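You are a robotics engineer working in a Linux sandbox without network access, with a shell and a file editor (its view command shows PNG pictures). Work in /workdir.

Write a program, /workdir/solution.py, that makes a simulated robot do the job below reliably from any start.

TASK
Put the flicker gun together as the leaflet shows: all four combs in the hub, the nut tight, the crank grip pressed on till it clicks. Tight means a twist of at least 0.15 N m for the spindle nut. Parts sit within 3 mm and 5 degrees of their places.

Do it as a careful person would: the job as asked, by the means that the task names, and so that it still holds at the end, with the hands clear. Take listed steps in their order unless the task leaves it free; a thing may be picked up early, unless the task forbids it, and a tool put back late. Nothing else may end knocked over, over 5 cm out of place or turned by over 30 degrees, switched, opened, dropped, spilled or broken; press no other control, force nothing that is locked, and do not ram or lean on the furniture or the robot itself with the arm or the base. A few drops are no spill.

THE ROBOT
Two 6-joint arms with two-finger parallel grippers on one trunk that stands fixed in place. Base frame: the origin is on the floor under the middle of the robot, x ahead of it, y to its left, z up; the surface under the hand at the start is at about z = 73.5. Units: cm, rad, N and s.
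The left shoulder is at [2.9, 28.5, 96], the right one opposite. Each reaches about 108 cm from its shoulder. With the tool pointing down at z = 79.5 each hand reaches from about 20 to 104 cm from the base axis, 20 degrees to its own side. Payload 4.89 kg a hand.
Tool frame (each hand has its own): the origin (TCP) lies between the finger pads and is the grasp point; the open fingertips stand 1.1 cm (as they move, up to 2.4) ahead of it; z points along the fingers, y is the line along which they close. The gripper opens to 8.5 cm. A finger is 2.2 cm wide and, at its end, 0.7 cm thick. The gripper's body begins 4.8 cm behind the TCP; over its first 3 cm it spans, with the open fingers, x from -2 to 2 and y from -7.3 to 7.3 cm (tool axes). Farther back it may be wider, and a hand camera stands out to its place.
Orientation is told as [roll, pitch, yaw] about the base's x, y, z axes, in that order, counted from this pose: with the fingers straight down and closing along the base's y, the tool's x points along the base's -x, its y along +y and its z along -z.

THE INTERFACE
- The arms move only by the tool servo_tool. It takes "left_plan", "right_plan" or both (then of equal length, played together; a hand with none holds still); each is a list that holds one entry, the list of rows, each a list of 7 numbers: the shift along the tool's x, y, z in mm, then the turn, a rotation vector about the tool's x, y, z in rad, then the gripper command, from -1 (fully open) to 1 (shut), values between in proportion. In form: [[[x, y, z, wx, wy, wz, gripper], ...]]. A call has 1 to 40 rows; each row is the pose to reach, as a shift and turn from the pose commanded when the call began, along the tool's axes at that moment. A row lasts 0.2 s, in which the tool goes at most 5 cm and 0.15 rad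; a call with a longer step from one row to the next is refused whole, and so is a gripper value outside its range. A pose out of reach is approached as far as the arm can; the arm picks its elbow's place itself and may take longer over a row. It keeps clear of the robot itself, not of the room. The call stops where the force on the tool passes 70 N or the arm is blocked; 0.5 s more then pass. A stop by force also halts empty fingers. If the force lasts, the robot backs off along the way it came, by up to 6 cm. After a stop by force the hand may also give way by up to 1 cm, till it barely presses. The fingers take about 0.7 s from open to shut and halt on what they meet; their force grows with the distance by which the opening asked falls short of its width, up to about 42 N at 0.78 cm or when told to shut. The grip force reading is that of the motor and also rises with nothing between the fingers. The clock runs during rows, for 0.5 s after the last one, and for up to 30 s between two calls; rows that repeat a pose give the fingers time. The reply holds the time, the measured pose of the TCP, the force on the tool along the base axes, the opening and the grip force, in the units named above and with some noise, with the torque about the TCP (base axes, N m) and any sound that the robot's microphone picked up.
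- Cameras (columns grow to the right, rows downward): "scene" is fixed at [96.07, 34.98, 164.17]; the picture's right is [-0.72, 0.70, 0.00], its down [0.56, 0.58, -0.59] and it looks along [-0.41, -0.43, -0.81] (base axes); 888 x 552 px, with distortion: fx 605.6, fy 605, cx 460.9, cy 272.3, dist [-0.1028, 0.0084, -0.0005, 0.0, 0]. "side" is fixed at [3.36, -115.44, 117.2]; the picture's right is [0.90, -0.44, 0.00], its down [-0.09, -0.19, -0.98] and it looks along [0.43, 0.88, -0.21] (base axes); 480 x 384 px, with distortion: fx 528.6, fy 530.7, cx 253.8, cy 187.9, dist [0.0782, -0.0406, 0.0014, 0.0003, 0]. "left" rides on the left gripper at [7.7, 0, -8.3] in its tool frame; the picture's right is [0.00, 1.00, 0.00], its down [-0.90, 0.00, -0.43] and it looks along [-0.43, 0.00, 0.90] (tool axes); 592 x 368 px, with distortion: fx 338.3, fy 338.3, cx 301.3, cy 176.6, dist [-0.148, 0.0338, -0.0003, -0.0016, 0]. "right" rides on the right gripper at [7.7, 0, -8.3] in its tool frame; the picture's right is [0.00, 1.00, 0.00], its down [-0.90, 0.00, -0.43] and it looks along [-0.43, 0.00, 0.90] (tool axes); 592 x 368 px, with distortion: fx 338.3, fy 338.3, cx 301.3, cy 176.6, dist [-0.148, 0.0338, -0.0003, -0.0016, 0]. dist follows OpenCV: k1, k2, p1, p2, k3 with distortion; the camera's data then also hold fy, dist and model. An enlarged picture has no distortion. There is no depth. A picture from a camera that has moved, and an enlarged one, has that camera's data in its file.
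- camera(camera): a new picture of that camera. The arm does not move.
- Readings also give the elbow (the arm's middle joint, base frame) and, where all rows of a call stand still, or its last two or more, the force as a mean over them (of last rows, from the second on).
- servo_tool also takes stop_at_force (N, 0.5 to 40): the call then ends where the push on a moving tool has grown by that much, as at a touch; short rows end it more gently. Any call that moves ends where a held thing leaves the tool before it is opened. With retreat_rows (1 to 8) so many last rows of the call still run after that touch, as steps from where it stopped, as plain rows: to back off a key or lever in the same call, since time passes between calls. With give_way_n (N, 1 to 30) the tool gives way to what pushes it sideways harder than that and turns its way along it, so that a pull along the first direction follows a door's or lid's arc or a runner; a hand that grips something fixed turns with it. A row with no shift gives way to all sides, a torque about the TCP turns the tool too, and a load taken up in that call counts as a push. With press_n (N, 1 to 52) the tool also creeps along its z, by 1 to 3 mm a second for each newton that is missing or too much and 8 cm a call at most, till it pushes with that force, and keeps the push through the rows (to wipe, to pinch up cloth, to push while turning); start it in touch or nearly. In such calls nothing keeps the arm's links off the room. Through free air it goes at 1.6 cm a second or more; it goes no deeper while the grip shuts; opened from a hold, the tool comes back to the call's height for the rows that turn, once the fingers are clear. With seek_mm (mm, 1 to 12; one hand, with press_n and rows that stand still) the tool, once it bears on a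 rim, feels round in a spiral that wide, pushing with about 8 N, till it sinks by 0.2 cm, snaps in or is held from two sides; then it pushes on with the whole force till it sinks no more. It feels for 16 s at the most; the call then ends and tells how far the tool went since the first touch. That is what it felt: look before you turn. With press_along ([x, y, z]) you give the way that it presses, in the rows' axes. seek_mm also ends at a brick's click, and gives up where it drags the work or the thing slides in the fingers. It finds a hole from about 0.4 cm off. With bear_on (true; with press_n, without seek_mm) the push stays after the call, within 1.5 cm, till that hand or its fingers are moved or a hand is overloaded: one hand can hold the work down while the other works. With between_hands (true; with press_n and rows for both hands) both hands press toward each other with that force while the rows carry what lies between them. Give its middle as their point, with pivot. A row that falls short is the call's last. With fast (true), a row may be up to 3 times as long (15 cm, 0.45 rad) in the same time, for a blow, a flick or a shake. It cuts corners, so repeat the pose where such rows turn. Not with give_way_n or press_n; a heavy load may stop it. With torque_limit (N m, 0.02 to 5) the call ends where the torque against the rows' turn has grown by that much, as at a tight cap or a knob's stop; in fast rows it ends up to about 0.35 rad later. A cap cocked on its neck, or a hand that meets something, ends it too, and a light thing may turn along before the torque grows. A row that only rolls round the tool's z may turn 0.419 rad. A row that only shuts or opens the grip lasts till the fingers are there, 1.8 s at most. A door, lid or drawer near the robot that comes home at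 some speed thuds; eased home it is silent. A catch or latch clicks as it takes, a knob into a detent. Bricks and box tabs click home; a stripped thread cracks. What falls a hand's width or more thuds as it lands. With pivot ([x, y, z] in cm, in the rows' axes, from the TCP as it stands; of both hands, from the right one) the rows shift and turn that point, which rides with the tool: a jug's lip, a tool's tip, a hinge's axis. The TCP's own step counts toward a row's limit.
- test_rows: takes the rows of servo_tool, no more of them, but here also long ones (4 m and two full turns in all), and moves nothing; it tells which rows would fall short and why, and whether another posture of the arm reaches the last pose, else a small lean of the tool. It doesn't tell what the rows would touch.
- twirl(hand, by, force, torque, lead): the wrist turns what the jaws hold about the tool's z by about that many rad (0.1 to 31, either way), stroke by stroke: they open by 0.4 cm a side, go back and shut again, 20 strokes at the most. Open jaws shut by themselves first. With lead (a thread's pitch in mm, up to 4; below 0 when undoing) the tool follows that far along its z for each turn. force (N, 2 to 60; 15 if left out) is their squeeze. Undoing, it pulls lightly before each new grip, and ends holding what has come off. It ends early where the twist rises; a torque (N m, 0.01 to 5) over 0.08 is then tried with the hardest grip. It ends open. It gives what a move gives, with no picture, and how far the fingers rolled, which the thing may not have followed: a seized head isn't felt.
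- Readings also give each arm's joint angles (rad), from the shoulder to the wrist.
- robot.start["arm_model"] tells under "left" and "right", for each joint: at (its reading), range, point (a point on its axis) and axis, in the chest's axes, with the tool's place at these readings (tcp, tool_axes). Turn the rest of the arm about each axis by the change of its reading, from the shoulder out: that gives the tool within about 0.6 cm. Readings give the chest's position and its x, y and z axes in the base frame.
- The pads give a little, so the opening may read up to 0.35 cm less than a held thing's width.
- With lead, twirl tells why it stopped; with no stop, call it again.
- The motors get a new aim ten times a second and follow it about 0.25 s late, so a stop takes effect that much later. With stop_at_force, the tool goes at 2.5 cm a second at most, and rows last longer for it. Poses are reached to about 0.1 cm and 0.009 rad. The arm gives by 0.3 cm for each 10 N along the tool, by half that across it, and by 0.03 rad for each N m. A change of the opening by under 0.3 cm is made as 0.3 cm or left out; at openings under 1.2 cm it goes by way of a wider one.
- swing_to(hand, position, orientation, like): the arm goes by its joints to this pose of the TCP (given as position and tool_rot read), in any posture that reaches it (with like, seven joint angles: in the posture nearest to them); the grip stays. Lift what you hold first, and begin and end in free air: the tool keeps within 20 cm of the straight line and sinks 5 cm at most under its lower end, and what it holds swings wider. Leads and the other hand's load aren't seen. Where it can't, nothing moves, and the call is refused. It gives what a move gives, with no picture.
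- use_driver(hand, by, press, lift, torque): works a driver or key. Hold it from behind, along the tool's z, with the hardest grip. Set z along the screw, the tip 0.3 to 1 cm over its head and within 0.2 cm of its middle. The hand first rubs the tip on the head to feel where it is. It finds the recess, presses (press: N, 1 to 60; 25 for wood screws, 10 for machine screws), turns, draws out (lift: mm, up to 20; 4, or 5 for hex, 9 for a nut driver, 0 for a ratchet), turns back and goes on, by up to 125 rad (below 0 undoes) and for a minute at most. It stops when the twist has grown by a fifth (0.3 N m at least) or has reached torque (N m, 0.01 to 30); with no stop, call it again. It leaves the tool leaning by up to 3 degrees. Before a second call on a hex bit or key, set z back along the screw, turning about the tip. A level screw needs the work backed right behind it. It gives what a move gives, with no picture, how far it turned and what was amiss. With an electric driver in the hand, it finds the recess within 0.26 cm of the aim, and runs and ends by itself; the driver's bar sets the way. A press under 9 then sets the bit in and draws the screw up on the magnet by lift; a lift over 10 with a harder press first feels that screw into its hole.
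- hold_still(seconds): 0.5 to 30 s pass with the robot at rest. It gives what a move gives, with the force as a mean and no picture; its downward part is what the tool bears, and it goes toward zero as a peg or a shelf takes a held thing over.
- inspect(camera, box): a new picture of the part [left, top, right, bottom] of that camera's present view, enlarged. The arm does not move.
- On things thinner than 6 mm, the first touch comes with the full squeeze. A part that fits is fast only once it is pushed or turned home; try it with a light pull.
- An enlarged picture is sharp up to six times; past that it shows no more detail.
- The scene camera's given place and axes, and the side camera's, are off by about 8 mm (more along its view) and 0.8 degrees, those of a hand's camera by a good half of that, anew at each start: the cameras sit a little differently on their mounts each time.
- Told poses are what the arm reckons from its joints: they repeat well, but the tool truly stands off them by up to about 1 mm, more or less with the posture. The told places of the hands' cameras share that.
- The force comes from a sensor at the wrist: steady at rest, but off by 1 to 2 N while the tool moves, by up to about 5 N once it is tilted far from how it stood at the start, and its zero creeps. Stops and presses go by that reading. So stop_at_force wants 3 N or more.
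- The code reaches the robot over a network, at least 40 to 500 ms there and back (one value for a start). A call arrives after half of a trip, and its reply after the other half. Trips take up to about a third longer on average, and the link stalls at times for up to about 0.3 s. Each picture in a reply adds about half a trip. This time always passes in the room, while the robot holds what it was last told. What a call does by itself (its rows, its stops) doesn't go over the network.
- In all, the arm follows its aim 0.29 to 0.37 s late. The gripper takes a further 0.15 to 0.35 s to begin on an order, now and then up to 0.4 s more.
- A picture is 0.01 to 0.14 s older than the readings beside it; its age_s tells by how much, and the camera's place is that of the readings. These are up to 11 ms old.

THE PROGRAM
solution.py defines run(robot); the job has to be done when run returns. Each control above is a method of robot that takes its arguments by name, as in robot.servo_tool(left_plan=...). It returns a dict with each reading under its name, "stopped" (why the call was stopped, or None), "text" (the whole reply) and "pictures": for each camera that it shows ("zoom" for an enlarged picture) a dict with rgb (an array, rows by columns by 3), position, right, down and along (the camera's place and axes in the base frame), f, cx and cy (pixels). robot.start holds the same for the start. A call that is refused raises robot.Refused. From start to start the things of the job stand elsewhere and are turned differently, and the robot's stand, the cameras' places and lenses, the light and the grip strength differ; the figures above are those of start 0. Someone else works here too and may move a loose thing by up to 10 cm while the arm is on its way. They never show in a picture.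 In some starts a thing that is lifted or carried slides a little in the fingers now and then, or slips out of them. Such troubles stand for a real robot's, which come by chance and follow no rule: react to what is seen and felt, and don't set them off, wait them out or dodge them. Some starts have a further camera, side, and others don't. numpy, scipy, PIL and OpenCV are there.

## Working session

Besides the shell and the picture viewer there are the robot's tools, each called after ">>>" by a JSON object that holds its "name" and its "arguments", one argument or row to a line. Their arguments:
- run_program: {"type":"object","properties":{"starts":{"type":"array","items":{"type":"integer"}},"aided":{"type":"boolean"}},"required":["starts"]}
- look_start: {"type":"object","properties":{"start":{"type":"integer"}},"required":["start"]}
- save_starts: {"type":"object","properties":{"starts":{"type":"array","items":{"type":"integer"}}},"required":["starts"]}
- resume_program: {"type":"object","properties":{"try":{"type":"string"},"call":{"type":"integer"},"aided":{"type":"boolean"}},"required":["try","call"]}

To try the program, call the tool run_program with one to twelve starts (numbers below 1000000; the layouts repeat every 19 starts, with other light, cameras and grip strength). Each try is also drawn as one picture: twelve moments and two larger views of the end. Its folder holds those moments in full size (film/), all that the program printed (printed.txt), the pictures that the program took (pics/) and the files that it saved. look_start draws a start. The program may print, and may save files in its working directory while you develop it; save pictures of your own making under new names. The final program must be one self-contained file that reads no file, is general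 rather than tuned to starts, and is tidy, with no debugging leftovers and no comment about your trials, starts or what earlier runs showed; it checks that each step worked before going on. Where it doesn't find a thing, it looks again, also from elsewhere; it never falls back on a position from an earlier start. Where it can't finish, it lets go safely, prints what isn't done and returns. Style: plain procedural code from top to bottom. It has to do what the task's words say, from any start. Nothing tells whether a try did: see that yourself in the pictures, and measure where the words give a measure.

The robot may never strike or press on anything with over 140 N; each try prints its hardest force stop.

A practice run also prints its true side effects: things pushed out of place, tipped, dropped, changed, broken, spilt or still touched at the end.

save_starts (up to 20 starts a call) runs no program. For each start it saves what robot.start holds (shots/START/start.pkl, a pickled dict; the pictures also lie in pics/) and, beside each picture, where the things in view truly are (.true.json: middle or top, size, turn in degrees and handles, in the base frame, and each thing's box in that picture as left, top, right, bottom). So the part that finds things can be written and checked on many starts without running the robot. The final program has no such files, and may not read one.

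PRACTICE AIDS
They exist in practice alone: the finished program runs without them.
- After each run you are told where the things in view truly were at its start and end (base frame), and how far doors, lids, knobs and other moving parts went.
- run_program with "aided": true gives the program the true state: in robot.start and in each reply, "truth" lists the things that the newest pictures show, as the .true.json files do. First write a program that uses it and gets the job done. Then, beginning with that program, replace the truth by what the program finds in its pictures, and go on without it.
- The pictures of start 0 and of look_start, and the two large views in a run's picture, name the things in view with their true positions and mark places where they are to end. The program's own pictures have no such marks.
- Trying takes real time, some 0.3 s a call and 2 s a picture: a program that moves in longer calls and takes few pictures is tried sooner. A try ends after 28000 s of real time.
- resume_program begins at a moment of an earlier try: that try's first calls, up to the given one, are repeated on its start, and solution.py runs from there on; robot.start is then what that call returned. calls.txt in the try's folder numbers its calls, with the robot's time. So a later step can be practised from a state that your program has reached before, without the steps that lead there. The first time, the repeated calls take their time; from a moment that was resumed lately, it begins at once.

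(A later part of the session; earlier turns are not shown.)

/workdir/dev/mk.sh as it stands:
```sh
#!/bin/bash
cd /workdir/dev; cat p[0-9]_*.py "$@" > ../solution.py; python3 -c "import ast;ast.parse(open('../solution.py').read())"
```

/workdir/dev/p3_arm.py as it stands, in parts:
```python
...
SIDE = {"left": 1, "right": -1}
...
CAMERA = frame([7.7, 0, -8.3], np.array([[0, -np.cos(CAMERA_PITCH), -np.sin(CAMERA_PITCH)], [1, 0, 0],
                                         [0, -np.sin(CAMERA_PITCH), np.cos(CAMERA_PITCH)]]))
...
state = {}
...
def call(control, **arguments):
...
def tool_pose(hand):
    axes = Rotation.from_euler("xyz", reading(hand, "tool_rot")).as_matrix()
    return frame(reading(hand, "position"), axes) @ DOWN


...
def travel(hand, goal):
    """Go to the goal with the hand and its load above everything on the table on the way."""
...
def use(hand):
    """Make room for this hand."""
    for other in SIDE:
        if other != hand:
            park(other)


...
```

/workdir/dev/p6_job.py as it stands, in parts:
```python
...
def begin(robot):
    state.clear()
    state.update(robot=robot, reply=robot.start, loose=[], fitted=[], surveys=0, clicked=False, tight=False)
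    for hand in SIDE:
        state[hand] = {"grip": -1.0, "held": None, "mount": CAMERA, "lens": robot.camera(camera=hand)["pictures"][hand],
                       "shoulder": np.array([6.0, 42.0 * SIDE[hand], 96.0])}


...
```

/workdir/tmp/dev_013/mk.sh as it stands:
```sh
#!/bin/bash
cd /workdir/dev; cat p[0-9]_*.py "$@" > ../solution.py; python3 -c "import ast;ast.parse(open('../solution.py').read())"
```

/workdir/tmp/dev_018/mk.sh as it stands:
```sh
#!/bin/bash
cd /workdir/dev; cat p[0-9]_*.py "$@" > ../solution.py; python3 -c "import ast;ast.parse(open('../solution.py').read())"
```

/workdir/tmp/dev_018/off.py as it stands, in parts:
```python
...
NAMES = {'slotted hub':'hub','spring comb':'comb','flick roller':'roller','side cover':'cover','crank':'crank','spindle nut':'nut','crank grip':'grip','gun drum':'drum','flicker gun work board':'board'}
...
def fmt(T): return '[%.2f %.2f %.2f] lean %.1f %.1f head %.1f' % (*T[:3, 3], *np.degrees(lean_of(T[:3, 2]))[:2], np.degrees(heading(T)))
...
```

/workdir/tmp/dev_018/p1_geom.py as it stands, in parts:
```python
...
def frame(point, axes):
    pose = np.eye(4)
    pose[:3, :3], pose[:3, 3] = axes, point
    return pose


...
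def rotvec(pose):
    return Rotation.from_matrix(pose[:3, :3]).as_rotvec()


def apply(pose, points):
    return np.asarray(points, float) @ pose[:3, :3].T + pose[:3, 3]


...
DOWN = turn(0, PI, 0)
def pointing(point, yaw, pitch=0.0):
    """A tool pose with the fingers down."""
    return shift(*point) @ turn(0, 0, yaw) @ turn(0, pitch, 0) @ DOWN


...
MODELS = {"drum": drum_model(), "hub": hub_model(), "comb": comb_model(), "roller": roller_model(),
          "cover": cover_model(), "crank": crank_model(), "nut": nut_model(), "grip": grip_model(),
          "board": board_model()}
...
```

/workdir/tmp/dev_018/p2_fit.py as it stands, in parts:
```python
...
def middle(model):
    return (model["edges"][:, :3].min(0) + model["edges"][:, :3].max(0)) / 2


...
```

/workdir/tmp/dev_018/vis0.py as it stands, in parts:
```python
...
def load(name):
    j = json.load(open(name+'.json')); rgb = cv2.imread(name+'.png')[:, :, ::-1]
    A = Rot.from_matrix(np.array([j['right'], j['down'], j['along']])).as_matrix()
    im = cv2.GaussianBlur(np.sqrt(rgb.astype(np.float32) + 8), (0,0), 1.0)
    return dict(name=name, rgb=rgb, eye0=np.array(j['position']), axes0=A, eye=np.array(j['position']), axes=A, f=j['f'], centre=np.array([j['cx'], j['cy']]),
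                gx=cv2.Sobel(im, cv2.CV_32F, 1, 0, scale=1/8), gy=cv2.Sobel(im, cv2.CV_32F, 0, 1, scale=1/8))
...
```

View /workdir/tmp/m.png

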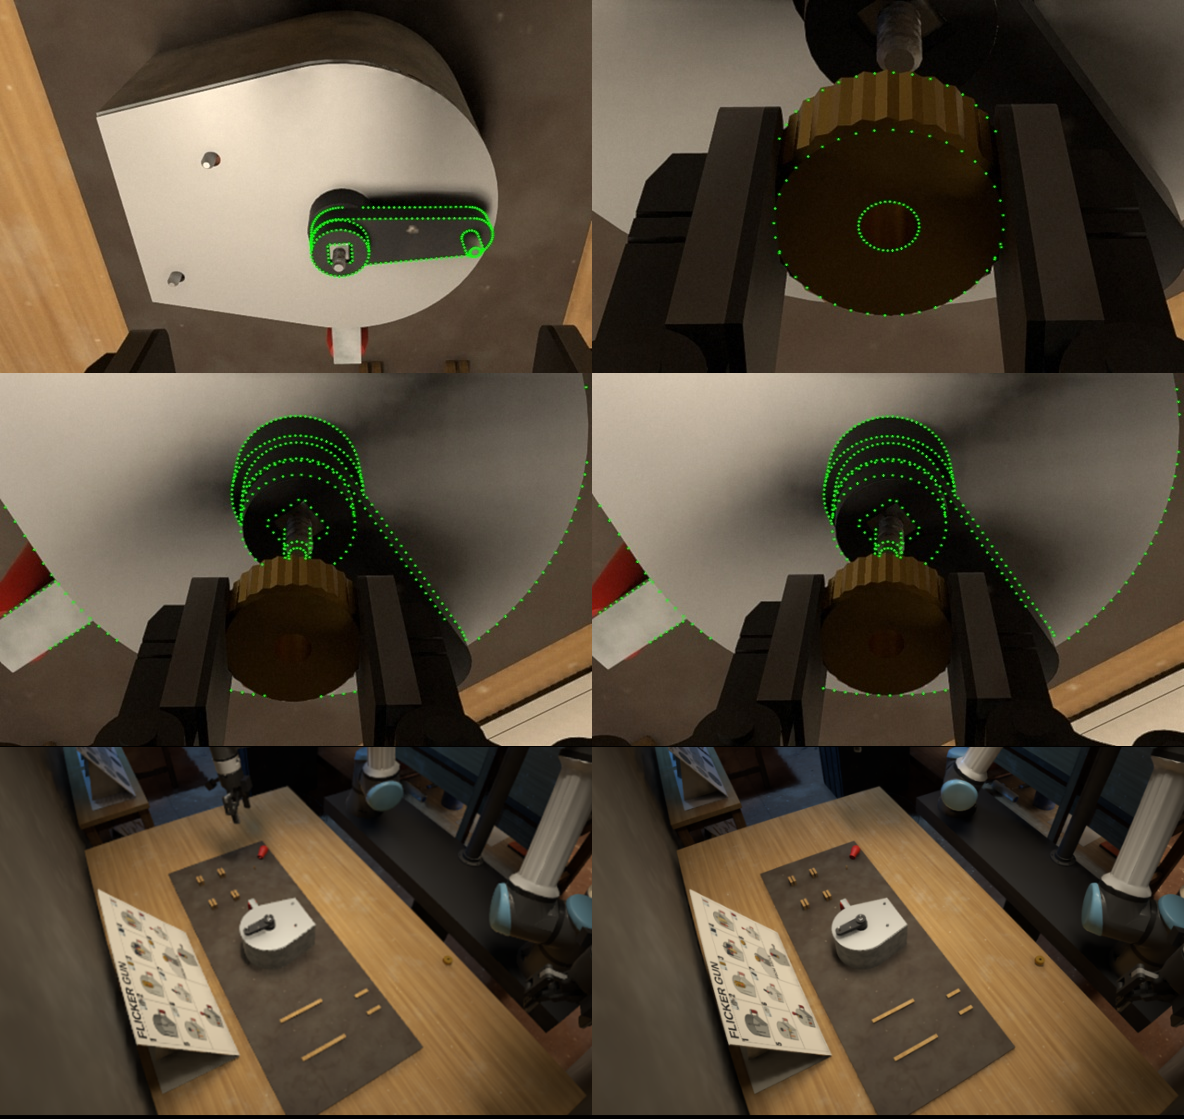

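```bash
cd /workdir; python3 - <<'E'
exec(open('dev/off.py').read())
for k in range(19):
    s=pickle.load(open(f'shots/{k}/start.pkl','rb')); state['reply']=s; out=[]
    for h in SIDE:
        p=s['pictures'][h]; c=frame(p['position'],np.array([p['right'],p['down'],p['along']]).T)
        m=inv(CAMERA)@inv(tool_pose(h))@c; out.append((m[:3,3].round(2).tolist(),np.degrees(rotvec(m)).round(2).tolist()))
    if k<5: print(k,out)
print(open('runs/019_start73/pics/000_left.json').read()[:600])
E
grep -h calibrated runs/01[89]_start*/log.txt | cut -c1-110 | sed 's/.*calibrated//' | awk '{print}' | sed 's/lean.*//' | paste - - | cut -c1-190
```

```text
0 [([0.07, -0.03, -0.04], [0.09, -0.0, -0.07]), ([-0.01, -0.01, -0.02], [0.0, 0.02, -0.14])]
1 [([-0.07, -0.02, -0.01], [0.02, -0.04, -0.04]), ([-0.01, 0.0, 0.01], [-0.02, -0.06, 0.0])]
2 [([-0.05, -0.04, -0.02], [-0.03, 0.11, 0.02]), ([-0.0, 0.04, 0.02], [-0.02, 0.02, 0.02])]
3 [([-0.08, 0.02, 0.02], [0.07, -0.05, -0.0]), ([-0.02, 0.03, 0.02], [0.09, -0.01, 0.03])]
4 [([-0.01, 0.11, 0.07], [-0.06, 0.01, -0.01]), ([0.0, 0.01, 0.04], [-0.05, 0.04, 0.02])]
{"position": [52.35, 22.64, 114.18], "right": [-0.001, 1.0, 0.0003], "down": [0.9028, 0.0007, 0.43], "along": [0.43, 0.0007, -0.9028], "f": 338.3, "cx": 301.3, "cy": 176.6, "fy": 338.3, "dist": [-0.148, 0.0338, -0.0003, -0.0016, 0], "model": "radial", "age_s": 0.03}
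 left [ 0.19 -0.62  0.45] [ 0.   -0.47 -0.36] drum [65.43 -3.96 74.44] 	 right [0.24 0.26 1.09] [-0.08 -0.13  0.75] drum [65.47 -4.05 74.37] 
 left [ 0.03 -0.39 -0.2 ] [-0.3   0.42 -0.42] drum [75.55 5.97 74.49] 	 right [ 0.25 -0.62  0.77] [-0.11 -0.13  0.66] drum [75.57 6.00 74.38] 
 left [-0.27  0.45 -0.22] [-0.3  -0.03 -0.67] drum [75.44 -8.99 74.39] 	 right [0.3  0.62 0.37] [ 0.13 -0.37  0.71] drum [75.48 -9.08 74.40] 
 left [-0.   -0.11  1.04] [-0.13  0.19 -0.35] drum [80.55 -8.97 74.34] 	 right [-0.04  0.46 -0.44] [-0.12 -0.18  0.52] drum [80.46 -8.98 74.36] 
 left [-0.38  0.25  0.8 ] [ 0.1   0.41 -0.54] drum [65.58 -4.09 74.36] 	 right [ 0.26 -0.13  0.37] [-0.2  -0.45  0.78] drum [65.45 -4.03 74.23] 
 left [-0.1   0.11  0.76] [-0.03  0.37 -0.32] drum [65.47 11.11 74.46] 	 right [0.22 0.31 0.16] [-0.15 -0.2  -0.1 ] drum [65.42 11.01 74.57] 
 left [ 0.09  0.53 -0.68] [ 0.14  0.16 -0.15] drum [75.48 11.02 74.34] 	 right [ 0.29 -0.42 -0.12] [-0.27  0.01  0.34] drum [75.50 10.90 74.54] 
 left [-0.06  0.01 -0.17] [ 0.16  0.29 -0.1 ] drum [65.61 -4.00 74.37] 	 right [-0.51 -0.27  0.39] [-0.27 -0.23 -0.5 ] drum [65.55 -4.06 74.32] 
 left [ 0.3  -0.05  0.05] [-0.    0.18  0.03] drum [65.58 -4.03 74.45] 	 right [ 0.06  0.18 -0.15] [ 0.2   0.08 -0.6 ] drum [65.52 -3.97 74.43] 
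 left [0.02 0.22 0.69] [-0.57 -0.27 -0.32] drum [65.47 10.92 74.48] 	 right [ 0.18 -0.16 -0.66] [-0.05 -0.38 -0.25] drum [65.55 11.06 74.38] 
 left [-0.09 -0.19 -0.97] [-0.28  0.1   0.41] drum [65.42 0.91 74.46] 	 right [-0.25  0.16 -0.56] [-0.02 -0.22  0.13] drum [65.51 0.91 74.45] 
 left [ 0.02 -0.4  -0.62] [ 0.17  0.63 -0.76] drum [80.55 10.93 74.38] 	 right [-0.07 -0.32 -0.23] [0.22 0.11 0.58] drum [80.53 11.01 74.39] 
 left [-0.35 -0.12  0.58] [-0.01  0.13 -0.45] drum [75.41 -4.10 74.50] 	 right [-0.28  0.14 -0.52] [-0.41  0.67  0.38] drum [75.49 -4.04 74.37] 
 left [ 0.23 -0.05  0.13] [0.37 0.21 0.43] drum [75.49 1.05 74.44] 	 right [ 0.17 -0.21 -0.69] [-0.15  0.05  0.7 ] drum [75.45 0.99 74.39] 
 left [-0.06 -0.2  -0.16] [-0.13 -0.29 -0.47] drum [70.54 6.07 74.50] 	 right [-0.01  0.41 -0.36] [-0.17  0.3   0.69] drum [70.50 5.98 74.43] 
 left [ 0.25 -0.23 -0.78] [ 0.11  0.24 -0.19] drum [75.36 -3.97 74.40] 	 right [ 0.23 -0.28 -0.21] [-0.46 -0.53  0.47] drum [75.43 -4.04 74.36] 
 left [ 0.08 -0.21  0.93] [-0.34  0.05 -0.15] drum [70.42 11.08 74.43] 	 right [ 0.09  0.52 -0.46] [-0.28  0.18  0.07] drum [70.47 11.04 74.44] 
 left [ 0.14  0.61 -0.72] [-0.27 -0.06  0.2 ] drum [70.46 0.92 74.45] 	 right [-0.03  0.06  0.59] [-0.2   0.01  0.14] drum [70.54 0.96 74.35] 
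 left [-0.2   0.34  0.29] [-0.29 -0.08 -0.44] drum [65.42 0.98 74.44] 	 right [-0.52 -0.02  0.05] [ 0.45  0.12 -0.5 ] drum [65.50 0.93 74.39] 
 left [ 0.33  0.42 -0.04] [-0.39  0.74 -0.33] drum [65.56 -3.94 74.37] 	 right [-0.39  0.15  1.15] [ 0.26  0.35 -0.03] drum [65.57 -3.97 74.38] 
 left [-0.04 -0.16  0.32] [-0.01 -0.03 -0.2 ] drum [75.43 6.04 74.31] 	 right [ 0.3   0.15 -0.84] [0.05 0.19 0.72] drum [75.60 6.08 74.40] 
 left [-0.34 -0.13  1.27] [-0.25  0.36 -0.71] drum [75.50 -8.94 74.37] 	 right [-0.31 -0.21 -0.04] [0.03 0.37 0.  ] drum [75.50 -9.03 74.41] 
 left [-0.18 -0.17  0.07] [-0.22  0.24  0.1 ] drum [80.58 -9.01 74.49] 	 right [-0.39 -0.46 -0.62] [-0.17 -0.17  0.73] drum [80.48 -9.02 74.41] 
 left [ 0.18 -0.16 -1.63] [-0.05  0.21  0.43] drum [65.50 -4.06 74.50] 	 right [-0.1  -0.31 -0.13] [ 0.09 -0.02  0.05] drum [65.44 -3.93 74.27] 
```

```bash
cd /workdir; python3 - <<'E'
exec(open('dev/off.py').read())
d='runs/019_start73/'
for n in (122,123,124,125,126,127,130,131,132,133):
    v=pickle.load(open(glob.glob(d+f'v{n:03d}*.pkl')[0],'rb')); t=[t for t in v['truth'] if 'nut' in t['name']][0]
    print(n,v['id'],fmt(v['tool']@DOWN),'nut in tool',apply(inv(v['tool']),t['centre']).round(2),t['tilt'],v['width'],t.get('size'))
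print(t)
print([x for x in v['truth'] if 'drum' in x['name'] or x['name']=='crank'])
E
sed -n '/v125/,/v127/p' runs/019_start73/log.txt | cut -c1-160 | head -12;  sed -n '/v133/,/find_gun/p' runs/019_start73/log.txt | cut -c1-160
```

```text
122 v122_nut_take [32.74 20.84 81.00] lean -0.4 0.1 head -20.1 nut in tool [0.2  0.14 6.7 ] 0 4.21 [2.7, 2.7, 1.6]
123 v123_nut_carry [64.20 -2.94 91.92] lean 0.0 -0.2 head -34.4 nut in tool [0.25 0.   1.72] 0 2.47 [2.7, 2.7, 1.6]
124 v124_nut_carry [65.62 -4.46 91.94] lean 0.0 -0.2 head -34.9 nut in tool [ 0.27 -0.    1.63] 0 2.47 [2.7, 2.7, 1.6]
125 v125_nut_check_seat [65.61 -4.44 91.93] lean 0.0 -0.2 head -34.9 nut in tool [ 0.26 -0.    1.63] 0 2.47 [2.7, 2.7, 1.6]
126 v126_nut_carry [64.26 -2.94 91.48] lean 0.1 0.2 head -34.5 nut in tool [0.35 0.05 1.68] 1 2.47 [2.7, 2.7, 1.6]
127 v127_nut_carry [65.74 -4.50 91.49] lean 0.1 0.1 head -35.0 nut in tool [0.3  0.02 1.6 ] 1 2.47 [2.7, 2.7, 1.6]
130 v130_nut_carry [65.81 -4.53 91.56] lean -0.2 -0.1 head -34.8 nut in tool [0.39 0.02 1.66] 1 2.47 [2.7, 2.7, 1.6]
131 v131_nut_check_seat [65.81 -4.52 91.56] lean -0.2 -0.1 head -34.8 nut in tool [0.38 0.01 1.66] 1 2.47 [2.7, 2.7, 1.6]
132 v132_nut_carry [31.65 22.22 91.56] lean -0.1 -1.1 head -19.9 nut in tool [0.32 0.08 1.66] 0 2.47 [2.7, 2.7, 1.6]
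133 v133_nut_carry [33.07 20.66 91.56] lean -0.1 -1.1 head -19.9 nut in tool [0.34 0.03 1.65] 0 2.47 [2.7, 2.7, 1.6]
{'name': 'spindle nut', 'centre': [32.8, 20.8, 89.9], 'size': [2.7, 2.7, 1.6], 'yaw': -42.0, 'tilt': 0, 'foot_top_z': [89.1, 90.7]}
[{'name': 'crank', 'centre': [68.3, -4.1, 86.0], 'size': [8.5, 2.6, 2.2], 'yaw': 0.0, 'tilt': 4, 'foot_top_z': [84.7, 87.4]}, {'name': 'gun drum', 'centre': [63.7, -6.7, 81.1], 'size': [20.8, 18.8, 13.5], 'yaw': -90.0, 'tilt': 0, 'foot_top_z': [74.4, 87.9]}]
[1070|1142|c501]    check_seat gun q 0.67 change [-0.02 0.04 -0.00] lean -0.0 0.0 head 0.0 v125
[1081|1155|c508]    lower True [0.05 0.02 1.45] lean 0.1 0.2 head -0.2 F [-0.1  0.2  0.4] w 2.47
[1083|1160|c509]    lower True [0.05 0.01 1.45] lean 0.1 0.2 head -0.2 F [-0.2  0.4  1. ] w 2.47
[1088|1168|c512]    lower True [0.03 0.01 1.46] lean 0.1 0.1 head 1.8 F [-0.5  0.5  0.7] w 2.47
[1090|1172|c513]    lower True [0.03 0.00 1.46] lean 0.1 0.1 head 1.8 F [-0.3  0.6  0.7] w 2.47
[1101|1188|c520]    lower True [-0.00 0.12 1.46] lean 0.1 0.1 head -1.7 F [-0.3  0.2  0.8] w 2.47
[1103|1194|c521]    lower True [-0.00 0.11 1.46] lean 0.1 0.1 head -1.7 F [-0.2 -0.1  0.8] w 2.47
[1112|1206|c528]    lower True [-0.06 0.11 1.45] lean -0.2 -0.3 head -0.1 F [-0.3  0.5  1. ] w 2.47
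[1114|1212|c529]    lower True [-0.06 0.11 1.45] lean -0.2 -0.3 head -0.1 F [0.1 0.7 0.8] w 2.47
[1123|1223|c536]    lower True [-0.15 -0.05 1.48] lean 0.2 0.2 head 2.0 F [-0.1  0.2  0.7] w 2.47
[1125|1228|c537]    lower True [-0.15 -0.05 1.48] lean 0.2 0.2 head 2.0 F [-0.1  0.2  0.6] w 2.47
[1130|1236|c540]    lower True [-0.04 -0.10 1.46] lean -0.1 -0.2 head -1.7 F [0.4 0.3 0.9] w 2.47
[1412|1650|c738]    hold q 0.69 [-0.00 -0.00 0.00] lean -0.0 0.0 head -0.0 w 2.47 believed [32.82 20.76 89.98] [([32.8, 20.8, 89.9], -42.0, 0)] v133 cpu 1
[1429|1665|c745]    lower True [0.01 -0.03 0.45] lean -0.2 0.2 head 0.2 F [ 0.3  0.6 -0.1] w 2.47
[1468|1689|c768]    find_gun gun q 0.65 change [-0.08 0.13 -0.06] lean 0.0 -0.0 head -0.7 v138
```

```bash
cd /workdir; awk '/== roller/,/== nut/' runs/019_start73/log.txt | cut -c1-190 | grep -v "again\|inspect_gun"; python3 - <<'E'
exec(open('dev/off.py').read())
d='runs/019_start73/'
for f in sorted(glob.glob(d+'v*_carry.pkl')):
    v=pickle.load(open(f,'rb')); n=v['held']['name']; c=apply(v['tool']@v['held']['pose'],middle(MODELS[n]))
    t=min([t for t in v['truth'] if NAMES.get(t['name'])==n],key=lambda t:norm(c-t['centre']))
    print(v['id'],v['hand'],'as grasped',c.round(2),'true',t['centre'],'age?',v['width'])
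E
```

```text
[632|572|c277] == roller
[632|574|c277]    plan direct right roller cost 0.1 grasp [-0.00 0.00 8.46] lean -0.0 -0.0 head -14.8 | pick tilt 0 str 40.1 roll 0.11 | put tilt 0 str 57.3 roll -1.11 cpu 1.8
[645|580|c281]    take roller q 0.74 change [-0.08 0.04 -0.00] lean 0.4 0.2 head -0.0 v089
[654|584|c285]    take roller q 0.92 change [0.08 0.03 -0.01] lean -0.2 -0.3 head -0.0 v090
[663|588|c290]    lower False [ 56.01 -35.91  82.84] F [ 0.   0.2 -0.1] w 3.41
[674|602|c296]    hold q 0.58 [0.13 -0.01 -0.10] lean -0.2 -0.3 head -0.0 w 1.72 believed [59.33 -0.36 93.55] [([59.4, -0.5, 93.8], 16.0, 0)] v092 cpu 1
[674|604|c297]    check_seat gun q 0.67 change [-0.08 -0.04 0.00] lean 0.0 -0.0 head 0.1 v093
[697|627|c305]    lower True [0.01 -0.01 -0.09] lean 0.2 -0.1 head 0.2 F [ 0.  -0.2  0.9] w 1.72
[711|640|c312]    measured roller q 0.81 [0.03 0.00 0.00] lean -0.1 -0.3 head -0.0 [([59.3, -0.6, 78.9], 19.0, 0)]
[711|640|c312] == cover
[711|640|c312]    plan direct left cover cost 0.3 grasp [-0.00 0.00 2.92] lean -0.0 -0.0 head -22.5 | pick tilt 5 str 56.8 roll -0.23 | put tilt 0 str 65.5 roll -0.08 cpu 0.0
[741|656|c322]    take cover q 0.92 change [0.06 0.02 -0.03] lean -0.0 -0.1 head 0.1 v099
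[750|661|c326]    take cover q 0.94 change [-0.02 -0.01 -0.01] lean -0.0 0.1 head 0.0 v100
[756|663|c328]    lower False [73.17 30.83 78.08] F [ 0.1 -0.2 -0.3] w 5.25
[767|680|c335]    hold q 0.86 [-0.20 0.08 0.40] lean -0.0 -0.0 head -0.2 w 3.12 believed [63.9  -4.09 90.32] [([63.8, -4.0, 90.3], -90.0, 0)] v102 cpu 2
[788|706|c344]    lower True [-0.10 0.05 0.40] lean -0.0 0.0 head -0.2 F [-0.5 -0.1 -1.9] w 3.12
[802|719|c351]    measured cover q 0.88 [0.01 0.00 -0.00] lean -0.1 0.1 head 0.2 [([63.9, -4.1, 84.1], -90.0, 0)]
[802|719|c351] == crank
[802|719|c351]    plan direct left crank cost 0.5 grasp [0.00 -0.00 2.71] lean 0.0 0.0 head 180.0 | pick tilt 0 str 39.5 roll 0.26 | put tilt 0 str 66.1 roll 2.66 cpu 0.1
[817|727|c357]    take crank q 0.82 change [-0.04 0.00 0.01] lean 0.6 -0.1 head 0.0 v107
[826|732|c361]    take crank q 0.87 change [0.01 -0.02 -0.02] lean -0.2 -0.2 head -0.0 v108
[832|735|c363]    lower False [56.33 33.79 77.2 ] F [-0.2  0.2 -0.2] w 4.39
[846|755|c370]    hold q 0.72 [0.25 0.01 0.36] lean -0.0 -0.1 head -0.2 w 2.6 believed [68.51 -4.27 90.5 ] [([68.5, -4.2, 90.5], 0.0, 0)] v110 cpu 2
[846|757|c371]    check_seat gun q 0.83 change [-0.11 -0.04 -0.00] lean -0.0 -0.0 head -0.0 v111
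[856|766|c373]    lower True [0.01 0.02 2.12] lean 0.4 0.1 head 0.2 F [0.7 0.8 0.8] w 2.6
[857|771|c374]    lower True [0.01 0.02 2.12] lean 0.4 0.1 head 0.2 F [0.4 0.8 1.4] w 2.6
[867|787|c381]    lower True [0.03 -0.02 2.09] lean -0.0 -0.0 head 1.6 F [-0.2  0.9  0.3] w 2.6
[869|792|c382]    lower True [0.03 -0.02 2.09] lean -0.0 -0.0 head 1.6 F [0.2 0.5 0.4] w 2.6
[878|808|c389]    lower True [0.17 0.12 1.96] lean -0.1 -0.0 head -1.6 F [-0.2  0.4  0.5] w 2.6
[880|813|c390]    lower True [0.17 0.12 1.95] lean -0.1 -0.0 head -1.6 F [0.5 0.8 0.4] w 2.6
[886|825|c394]    lower True [-0.02 0.09 2.09] lean -0.1 -0.2 head -0.0 F [-0.1  0.8  0.7] w 2.6
[888|831|c395]    lower True [-0.02 0.09 2.09] lean -0.1 -0.2 head -0.0 F [ 0.  -0.1  0.6] w 2.6
[894|846|c399]    lower True [-0.08 -0.10 2.08] lean 0.2 -0.3 head 1.5 F [2.1 2.2 1. ] w 2.6
[896|852|c400]    lower True [-0.08 -0.10 2.09] lean 0.4 0.1 head 1.5 F [0.8 0.7 1.4] w 2.6
[902|867|c404]    lower True [-0.03 -0.06 2.09] lean -0.1 -0.0 head -1.6 F [-0.7  1.   1. ] w 2.6
[904|872|c405]    lower True [-0.03 -0.06 2.09] lean -0.1 -0.0 head -1.6 F [-0.2  0.7  1.1] w 2.6
[909|883|c408]    lower True [0.05 -0.10 2.09] lean -0.1 -0.0 head 0.2 F [-0.2  0.4  0.6] w 2.6
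[911|889|c409]    lower True [0.04 -0.10 2.09] lean -0.1 -0.0 head 0.2 F [-0.5  0.2  0.9] w 2.6
[917|902|c415]    hold q 0.73 [0.00 -0.00 0.00] lean 0.1 -0.1 head 0.1 w 2.6 believed [68.14 -4.28 90.23] [([68.1, -4.2, 90.2], 0.0, 0)] v113 cpu 2
[917|905|c416]    check_seat gun q 0.88 change [-0.01 -0.03 0.00] lean 0.0 0.0 head 0.0 v114
[927|915|c418]    lower True [0.01 0.10 1.95] lean 0.3 -0.1 head 0.2 F [0.7 1.1 1.2] w 2.6
[930|922|c419]    lower True [0.03 0.11 1.94] lean 0.3 -0.1 head 0.2 F [0.4 0.5 1.2] w 2.6
[936|934|c424]    lower True [0.09 0.12 1.95] lean -0.0 0.2 head 1.7 F [-0.2  1.3  0.5] w 2.6
[938|940|c425]    lower True [0.07 0.12 1.94] lean 0.1 0.1 head 1.7 F [0.1 0.9 0.3] w 2.6
[947|953|c432]    lower True [0.13 0.13 1.90] lean 0.5 -0.1 head -1.7 F [0.2 1.4 1.1] w 2.6
[950|958|c433]    lower True [0.09 0.11 1.91] lean 0.5 -0.1 head -1.7 F [0.4 1.3 1.4] w 2.6
[958|972|c440]    lower True [0.01 0.06 1.98] lean -0.2 -0.1 head 0.0 F [-0.1  0.2  0.8] w 2.6
[960|977|c441]    lower True [0.01 0.06 1.98] lean -0.0 0.3 head 0.0 F [0.8 0.3 1. ] w 2.6
[965|987|c444]    lower True [0.03 0.09 1.97] lean 0.2 -0.3 head 1.6 F [0.3 0.3 0.7] w 2.6
[967|992|c445]    lower True [0.03 0.09 1.97] lean 0.2 -0.3 head 1.6 F [0.  0.5 0.7] w 2.6
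[974|1003|c450]    lower True [-0.08 -0.08 2.07] lean -0.2 0.1 head -1.6 F [-0.3  0.3  1.3] w 2.6
[976|1008|c451]    lower True [-0.08 -0.09 2.07] lean -0.3 0.1 head -1.6 F [-0.5  0.   1.4] w 2.6
[985|1026|c458]    lower True [-0.04 -0.08 2.11] lean 0.2 -0.2 head -0.1 F [0.4 0.9 1.1] w 2.6
[987|1031|c459]    lower True [-0.05 -0.08 2.11] lean 0.2 -0.2 head -0.1 F [-0.1  0.7  0.9] w 2.6
[993|1043|c465]    hold q 0.72 [-0.00 0.00 0.00] lean 0.0 0.0 head 0.1 w 2.6 believed [68.16 -4.27 90.26] [([68.1, -4.2, 90.2], 0.0, 0)] v116 cpu 2
[993|1047|c466]    check_seat gun q 0.89 change [-0.02 -0.02 0.00] lean 0.0 0.0 head 0.0 v117
[1005|1061|c470]    lower True [0.01 0.06 2.00] lean -0.1 0.1 head -0.0 F [0.  0.6 1.5] w 2.6
[1007|1067|c471]    lower True [0.01 0.06 2.00] lean -0.1 0.1 head -0.0 F [0.2 1.  1.3] w 2.6
[1012|1077|c474]    lower True [0.12 0.15 1.84] lean 0.4 -0.0 head 1.6 F [ 0.   2.3 -0.9] w 2.6
[1016|1089|c475]    lower True [0.17 0.16 0.43] lean 0.4 -0.1 head 1.6 F [0.2 4.7 0.3] w 2.6
[1028|1103|c482]    measured crank q 0.75 [-0.09 0.07 -0.00] lean -0.7 1.8 head 1.5 [([68.3, -4.0, 86.0], 1.0, 3)]
[1028|1103|c482] == nut
v051_hub_carry right as grasped [63.97 -5.48 93.7 ] true [64.0, -5.6, 93.8] age? 4.97
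v052_hub_carry right as grasped [65.45 -3.92 93.72] true [65.5, -4.0, 93.9] age? 4.97
v059_comb_carry right as grasped [63.93 -9.28 93.72] true [63.9, -9.4, 93.9] age? 0.21
v060_comb_carry right as grasped [65.45 -7.61 93.61] true [65.5, -7.7, 93.8] age? 0.21
v067_comb_carry right as grasped [67.63 -5.55 93.7 ] true [67.6, -5.6, 93.8] age? 0.21
v068_comb_carry right as grasped [69.16 -3.95 93.69] true [69.2, -4.0, 93.8] age? 0.21
v075_comb_carry right as grasped [63.97 -1.54 93.67] true [64.0, -1.6, 93.9] age? 0.21
v076_comb_carry right as grasped [65.47 -0.14 93.71] true [65.5, -0.2, 93.9] age? 0.21
v083_comb_carry right as grasped [60.12 -5.36 93.75] true [60.1, -5.4, 94.0] age? 0.21
v084_comb_carry right as grasped [61.74 -3.77 93.75] true [61.7, -3.8, 94.0] age? 0.21
v091_roller_carry right as grasped [57.79 -1.93 93.61] true [57.8, -1.9, 93.7] age? 1.72
v092_roller_carry right as grasped [59.36 -0.47 93.66] true [59.4, -0.5, 93.8] age? 1.72
v101_cover_carry left as grasped [62.62 -2.64 89.92] true [62.4, -2.5, 90.3] age? 3.12
v102_cover_carry left as grasped [64.09 -4.18 89.93] true [63.8, -4.0, 90.3] age? 3.12
v109_crank_carry left as grasped [66.61 -2.73 90.22] true [66.9, -2.7, 90.5] age? 2.6
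v110_crank_carry left as grasped [68.27 -4.26 90.14] true [68.5, -4.2, 90.5] age? 2.6
v112_crank_carry left as grasped [66.65 -2.77 90.2 ] true [66.6, -2.7, 90.1] age? 2.6
v113_crank_carry left as grasped [68.14 -4.29 90.22] true [68.1, -4.2, 90.2] age? 2.6
v115_crank_carry left as grasped [66.64 -2.73 90.26] true [66.6, -2.7, 90.2] age? 2.6
v116_crank_carry left as grasped [68.16 -4.28 90.26] true [68.1, -4.2, 90.2] age? 2.6
v123_nut_carry left as grasped [64.13 -2.9  89.86] true [64.0, -2.8, 90.2] age? 2.47
v124_nut_carry left as grasped [65.56 -4.41 89.88] true [65.4, -4.3, 90.3] age? 2.47
v126_nut_carry left as grasped [64.06 -2.8  89.84] true [64.0, -2.7, 89.8] age? 2.47
v127_nut_carry left as grasped [65.53 -4.35 89.85] true [65.5, -4.3, 89.9] age? 2.47
v129_nut_carry left as grasped [64.05 -2.88 89.89] true [64.1, -2.8, 89.8] age? 2.47
v130_nut_carry left as grasped [65.57 -4.36 89.98] true [65.5, -4.3, 89.9] age? 2.47
v132_nut_carry left as grasped [31.4  22.32 89.98] true [31.4, 22.4, 89.9] age? 2.47
v133_nut_carry left as grasped [32.82 20.76 89.97] true [32.8, 20.8, 89.9] age? 2.47
```

>>> {"name": "save_starts", "arguments": {
  "starts": [73,72,71,70,69,68,67,66,65,64,63,62,55,58,54,35]
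}}

```text
shots/73: start.pkl, pics/000_scene.true.json, pics/000_right.true.json, pics/000_left.true.json, pics/000_side.true.json
shots/72: start.pkl, pics/000_scene.true.json, pics/000_right.true.json, pics/000_left.true.json, pics/000_side.true.json
shots/71: start.pkl, pics/000_scene.true.json, pics/000_right.true.json, pics/000_left.true.json, pics/000_side.true.json
shots/70: start.pkl, pics/000_scene.true.json, pics/000_right.true.json, pics/000_left.true.json, pics/000_side.true.json
shots/69: start.pkl, pics/000_scene.true.json, pics/000_right.true.json, pics/000_left.true.json, pics/000_side.true.json
shots/68: start.pkl, pics/000_scene.true.json, pics/000_right.true.json, pics/000_left.true.json, pics/000_side.true.json
shots/67: start.pkl, pics/000_scene.true.json, pics/000_right.true.json, pics/000_left.true.json, pics/000_side.true.json
shots/66: start.pkl, pics/000_scene.true.json, pics/000_right.true.json, pics/000_left.true.json, pics/000_side.true.json
shots/65: start.pkl, pics/000_scene.true.json, pics/000_right.true.json, pics/000_left.true.json, pics/000_side.true.json
shots/64: start.pkl, pics/000_scene.true.json, pics/000_right.true.json, pics/000_left.true.json, pics/000_side.true.json
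shots/63: start.pkl, pics/000_scene.true.json, pics/000_right.true.json, pics/000_left.true.json, pics/000_side.true.json
shots/62: start.pkl, pics/000_scene.true.json, pics/000_right.true.json, pics/000_left.true.json, pics/000_side.true.json
shots/55: start.pkl, pics/000_scene.true.json, pics/000_right.true.json, pics/000_left.true.json, pics/000_side.true.json
shots/58: start.pkl, pics/000_scene.true.json, pics/000_right.true.json, pics/000_left.true.json, pics/000_side.true.json
shots/54: start.pkl, pics/000_scene.true.json, pics/000_right.true.json, pics/000_left.true.json, pics/000_side.true.json
shots/35: start.pkl, pics/000_scene.true.json, pics/000_right.true.json, pics/000_left.true.json, pics/000_side.true.json
```

```bash
cd /workdir; python3 - <<'E'
exec(open('dev/off.py').read())
for k in sorted(map(int,os.listdir('shots'))):
    s=pickle.load(open(f'shots/{k}/start.pkl','rb')); state['reply']=s; out=[]
    for h in SIDE:
        p=s['pictures'][h]; c=frame(p['position'],np.array([p['right'],p['down'],p['along']]).T)
        m=inv(tool_pose(h))@c; out.append(((m[:3,3]-CAMERA[:3,3]).round(2).tolist(),np.degrees(rotvec(inv(CAMERA)@m)).round(1).tolist()))
    print(k,out)
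E
```

```text
0 [([0.04, 0.07, -0.03], [0.1, -0.0, -0.1]), ([0.02, -0.01, -0.01], [0.0, 0.0, -0.1])]
1 [([0.02, -0.07, 0.0], [0.0, -0.0, -0.0]), ([-0.0, -0.01, 0.01], [-0.0, -0.1, 0.0])]
2 [([0.05, -0.05, -0.0], [-0.0, 0.1, 0.0]), ([-0.04, -0.0, -0.0], [-0.0, 0.0, 0.0])]
3 [([-0.03, -0.08, 0.01], [0.1, -0.1, -0.0]), ([-0.03, -0.02, 0.01], [0.1, -0.0, 0.0])]
4 [([-0.13, -0.01, 0.02], [-0.1, 0.0, -0.0]), ([-0.03, 0.0, 0.03], [-0.1, 0.0, 0.0])]
5 [([-0.05, 0.05, -0.01], [0.0, 0.0, 0.0]), ([-0.01, 0.02, -0.01], [0.1, 0.1, -0.0])]
6 [([-0.15, -0.06, 0.2], [-0.0, -0.1, -0.1]), ([-0.03, -0.01, 0.02], [0.0, -0.0, 0.0])]
7 [([-0.11, 0.0, 0.0], [0.0, -0.1, 0.1]), ([-0.03, 0.04, 0.01], [-0.1, -0.1, 0.1])]
8 [([0.04, 0.06, -0.01], [0.0, -0.1, 0.1]), ([-0.01, 0.0, 0.02], [-0.1, -0.1, 0.1])]
9 [([0.03, -0.02, -0.05], [0.1, 0.1, 0.0]), ([-0.0, -0.02, 0.01], [-0.0, 0.1, -0.0])]
10 [([-0.06, 0.04, -0.02], [0.0, 0.1, -0.0]), ([-0.03, -0.01, 0.0], [0.0, 0.1, 0.0])]
11 [([-0.06, -0.02, 0.01], [-0.0, 0.0, 0.1]), ([-0.04, 0.02, 0.0], [0.0, 0.0, 0.0])]
12 [([0.03, -0.08, 0.02], [-0.0, -0.0, 0.0]), ([-0.57, 0.01, 1.21], [-0.0, -0.1, 0.0])]
13 [([0.0, -0.07, -0.02], [-0.1, -0.0, -0.0]), ([-0.03, -0.01, -0.0], [-0.0, -0.0, -0.0])]
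14 [([0.06, 0.07, 0.01], [-0.0, -0.0, -0.1]), ([0.02, -0.01, 0.02], [-0.0, 0.0, -0.1])]
15 [([0.0, 0.11, -0.02], [0.0, -0.0, 0.0]), ([0.03, 0.03, 0.01], [-0.0, -0.1, 0.1])]
16 [([-0.04, 0.09, -0.01], [0.0, -0.1, -0.0]), ([0.02, -0.01, 0.02], [-0.0, -0.1, 0.0])]
17 [([0.22, 0.07, 0.09], [0.0, -0.1, -0.0]), ([0.02, -0.01, -0.0], [0.0, -0.1, -0.1])]
18 [([-0.04, 0.04, -0.02], [-0.1, 0.1, -0.0]), ([-0.02, 0.04, 0.0], [-0.0, 0.0, -0.0])]
35 [([-0.12, -0.01, -0.03], [0.1, 0.1, -0.0]), ([-0.03, 0.02, 0.01], [0.0, -0.0, 0.0])]
54 [([-0.1, -0.04, -0.01], [0.0, -0.0, -0.0]), ([-0.02, 0.01, 0.01], [0.0, -0.0, -0.1])]
55 [([0.0, 0.11, -0.01], [0.0, 0.1, 0.1]), ([-0.02, 0.02, -0.0], [0.1, 0.1, -0.0])]
58 [([-0.07, -0.05, 0.01], [-0.0, 0.0, -0.0]), ([-0.02, -0.01, -0.01], [0.0, 0.0, -0.0])]
62 [([0.04, -0.05, -0.02], [-0.0, 0.0, 0.1]), ([0.0, -0.03, -0.0], [0.0, 0.0, 0.1])]
63 [([-0.05, 0.07, -0.02], [0.0, -0.1, 0.1]), ([0.01, 0.02, 0.02], [0.0, -0.1, 0.1])]
64 [([-0.01, 0.11, -0.01], [-0.0, -0.0, -0.0]), ([0.0, 0.03, 0.0], [0.0, 0.0, 0.0])]
65 [([0.07, 0.02, -0.01], [0.1, -0.0, 0.0]), ([0.01, 0.0, 0.01], [0.1, 0.0, 0.1])]
66 [([0.02, 0.03, -0.0], [0.0, 0.1, -0.0]), ([-0.0, -0.02, -0.0], [0.0, 0.1, -0.0])]
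67 [([0.07, -0.04, 0.0], [-0.1, -0.0, 0.0]), ([-0.05, -0.06, 0.02], [-0.0, -0.0, -0.0])]
68 [([0.06, -0.01, -0.0], [0.0, -0.0, -0.1]), ([0.01, 0.0, 0.02], [-0.0, -0.0, -0.0])]
69 [([-0.03, 0.03, -0.0], [-0.0, 0.1, -0.0]), ([-0.01, 0.03, 0.02], [-0.1, 0.0, 0.0])]
70 [([0.07, 0.0, 0.03], [-0.0, 0.1, -0.0]), ([-0.03, -0.03, 0.01], [0.0, 0.1, -0.0])]
71 [([0.07, -0.04, 0.02], [-0.0, 0.1, -0.1]), ([-0.02, -0.04, 0.02], [-0.0, 0.1, -0.0])]
72 [([-0.11, 0.0, 0.0], [0.2, -0.1, 0.0]), ([-0.02, 0.02, -0.01], [0.1, -0.1, 0.0])]
73 [([-0.23, -0.05, 0.41], [0.0, 0.0, -0.0]), ([-0.02, -0.01, 0.03], [-0.0, 0.0, 0.0])]
```

```bash
cd /workdir; cat > dev/t7.py <<'E'


def run(robot):
    begin(robot)
    def rel(hand, p):
        c = frame(p['position'], Rotation.from_matrix(np.array([p['right'], p['down'], p['along']]).T).as_matrix())
        m = inv(tool_pose(hand)) @ c
        return (m[:3, 3] - CAMERA[:3, 3]).round(2), (tool_pose(hand)[:3, :3] @ (m[:3, 3] - CAMERA[:3, 3])).round(2)
    for hand in SIDE:
        print(hand, 'start', *rel(hand, robot.start['pictures'][hand]))
    for hand in SIDE:
        use(hand)
        for k, (x, y, yaw, pitch) in enumerate([(50, 30, 0, 0), (65, 5, 0, 0), (65, 5, 1.5, 0), (65, 5, -1.5, 0.3), (78, 0, 2.6, 0), (40, 20, 0, -0.3)]):
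            travel(hand, pointing([x, y * SIDE[hand], 97], yaw * SIDE[hand], pitch))
            before = tool_pose(hand)
            r = robot.inspect(camera=hand, box=[100, 60, 400, 250])
            if k == 0: print(sorted(r), sorted(r['pictures']['zoom']))
            a = rel(hand, r['pictures']['zoom'])
            if 'left_position' in r: state['reply'] = r
            b = rel(hand, r['pictures']['zoom'])
            r = call('camera', camera=hand)
            print(hand, k, 'vs servo reply', *a, '| own reply', *b, '| camera', rel(hand, r['pictures'][hand])[0], 'moved', (tool_pose(hand) - before)[:3, 3].round(2))
E
dev/mk.sh t7.py
```

```text
(no output)
```

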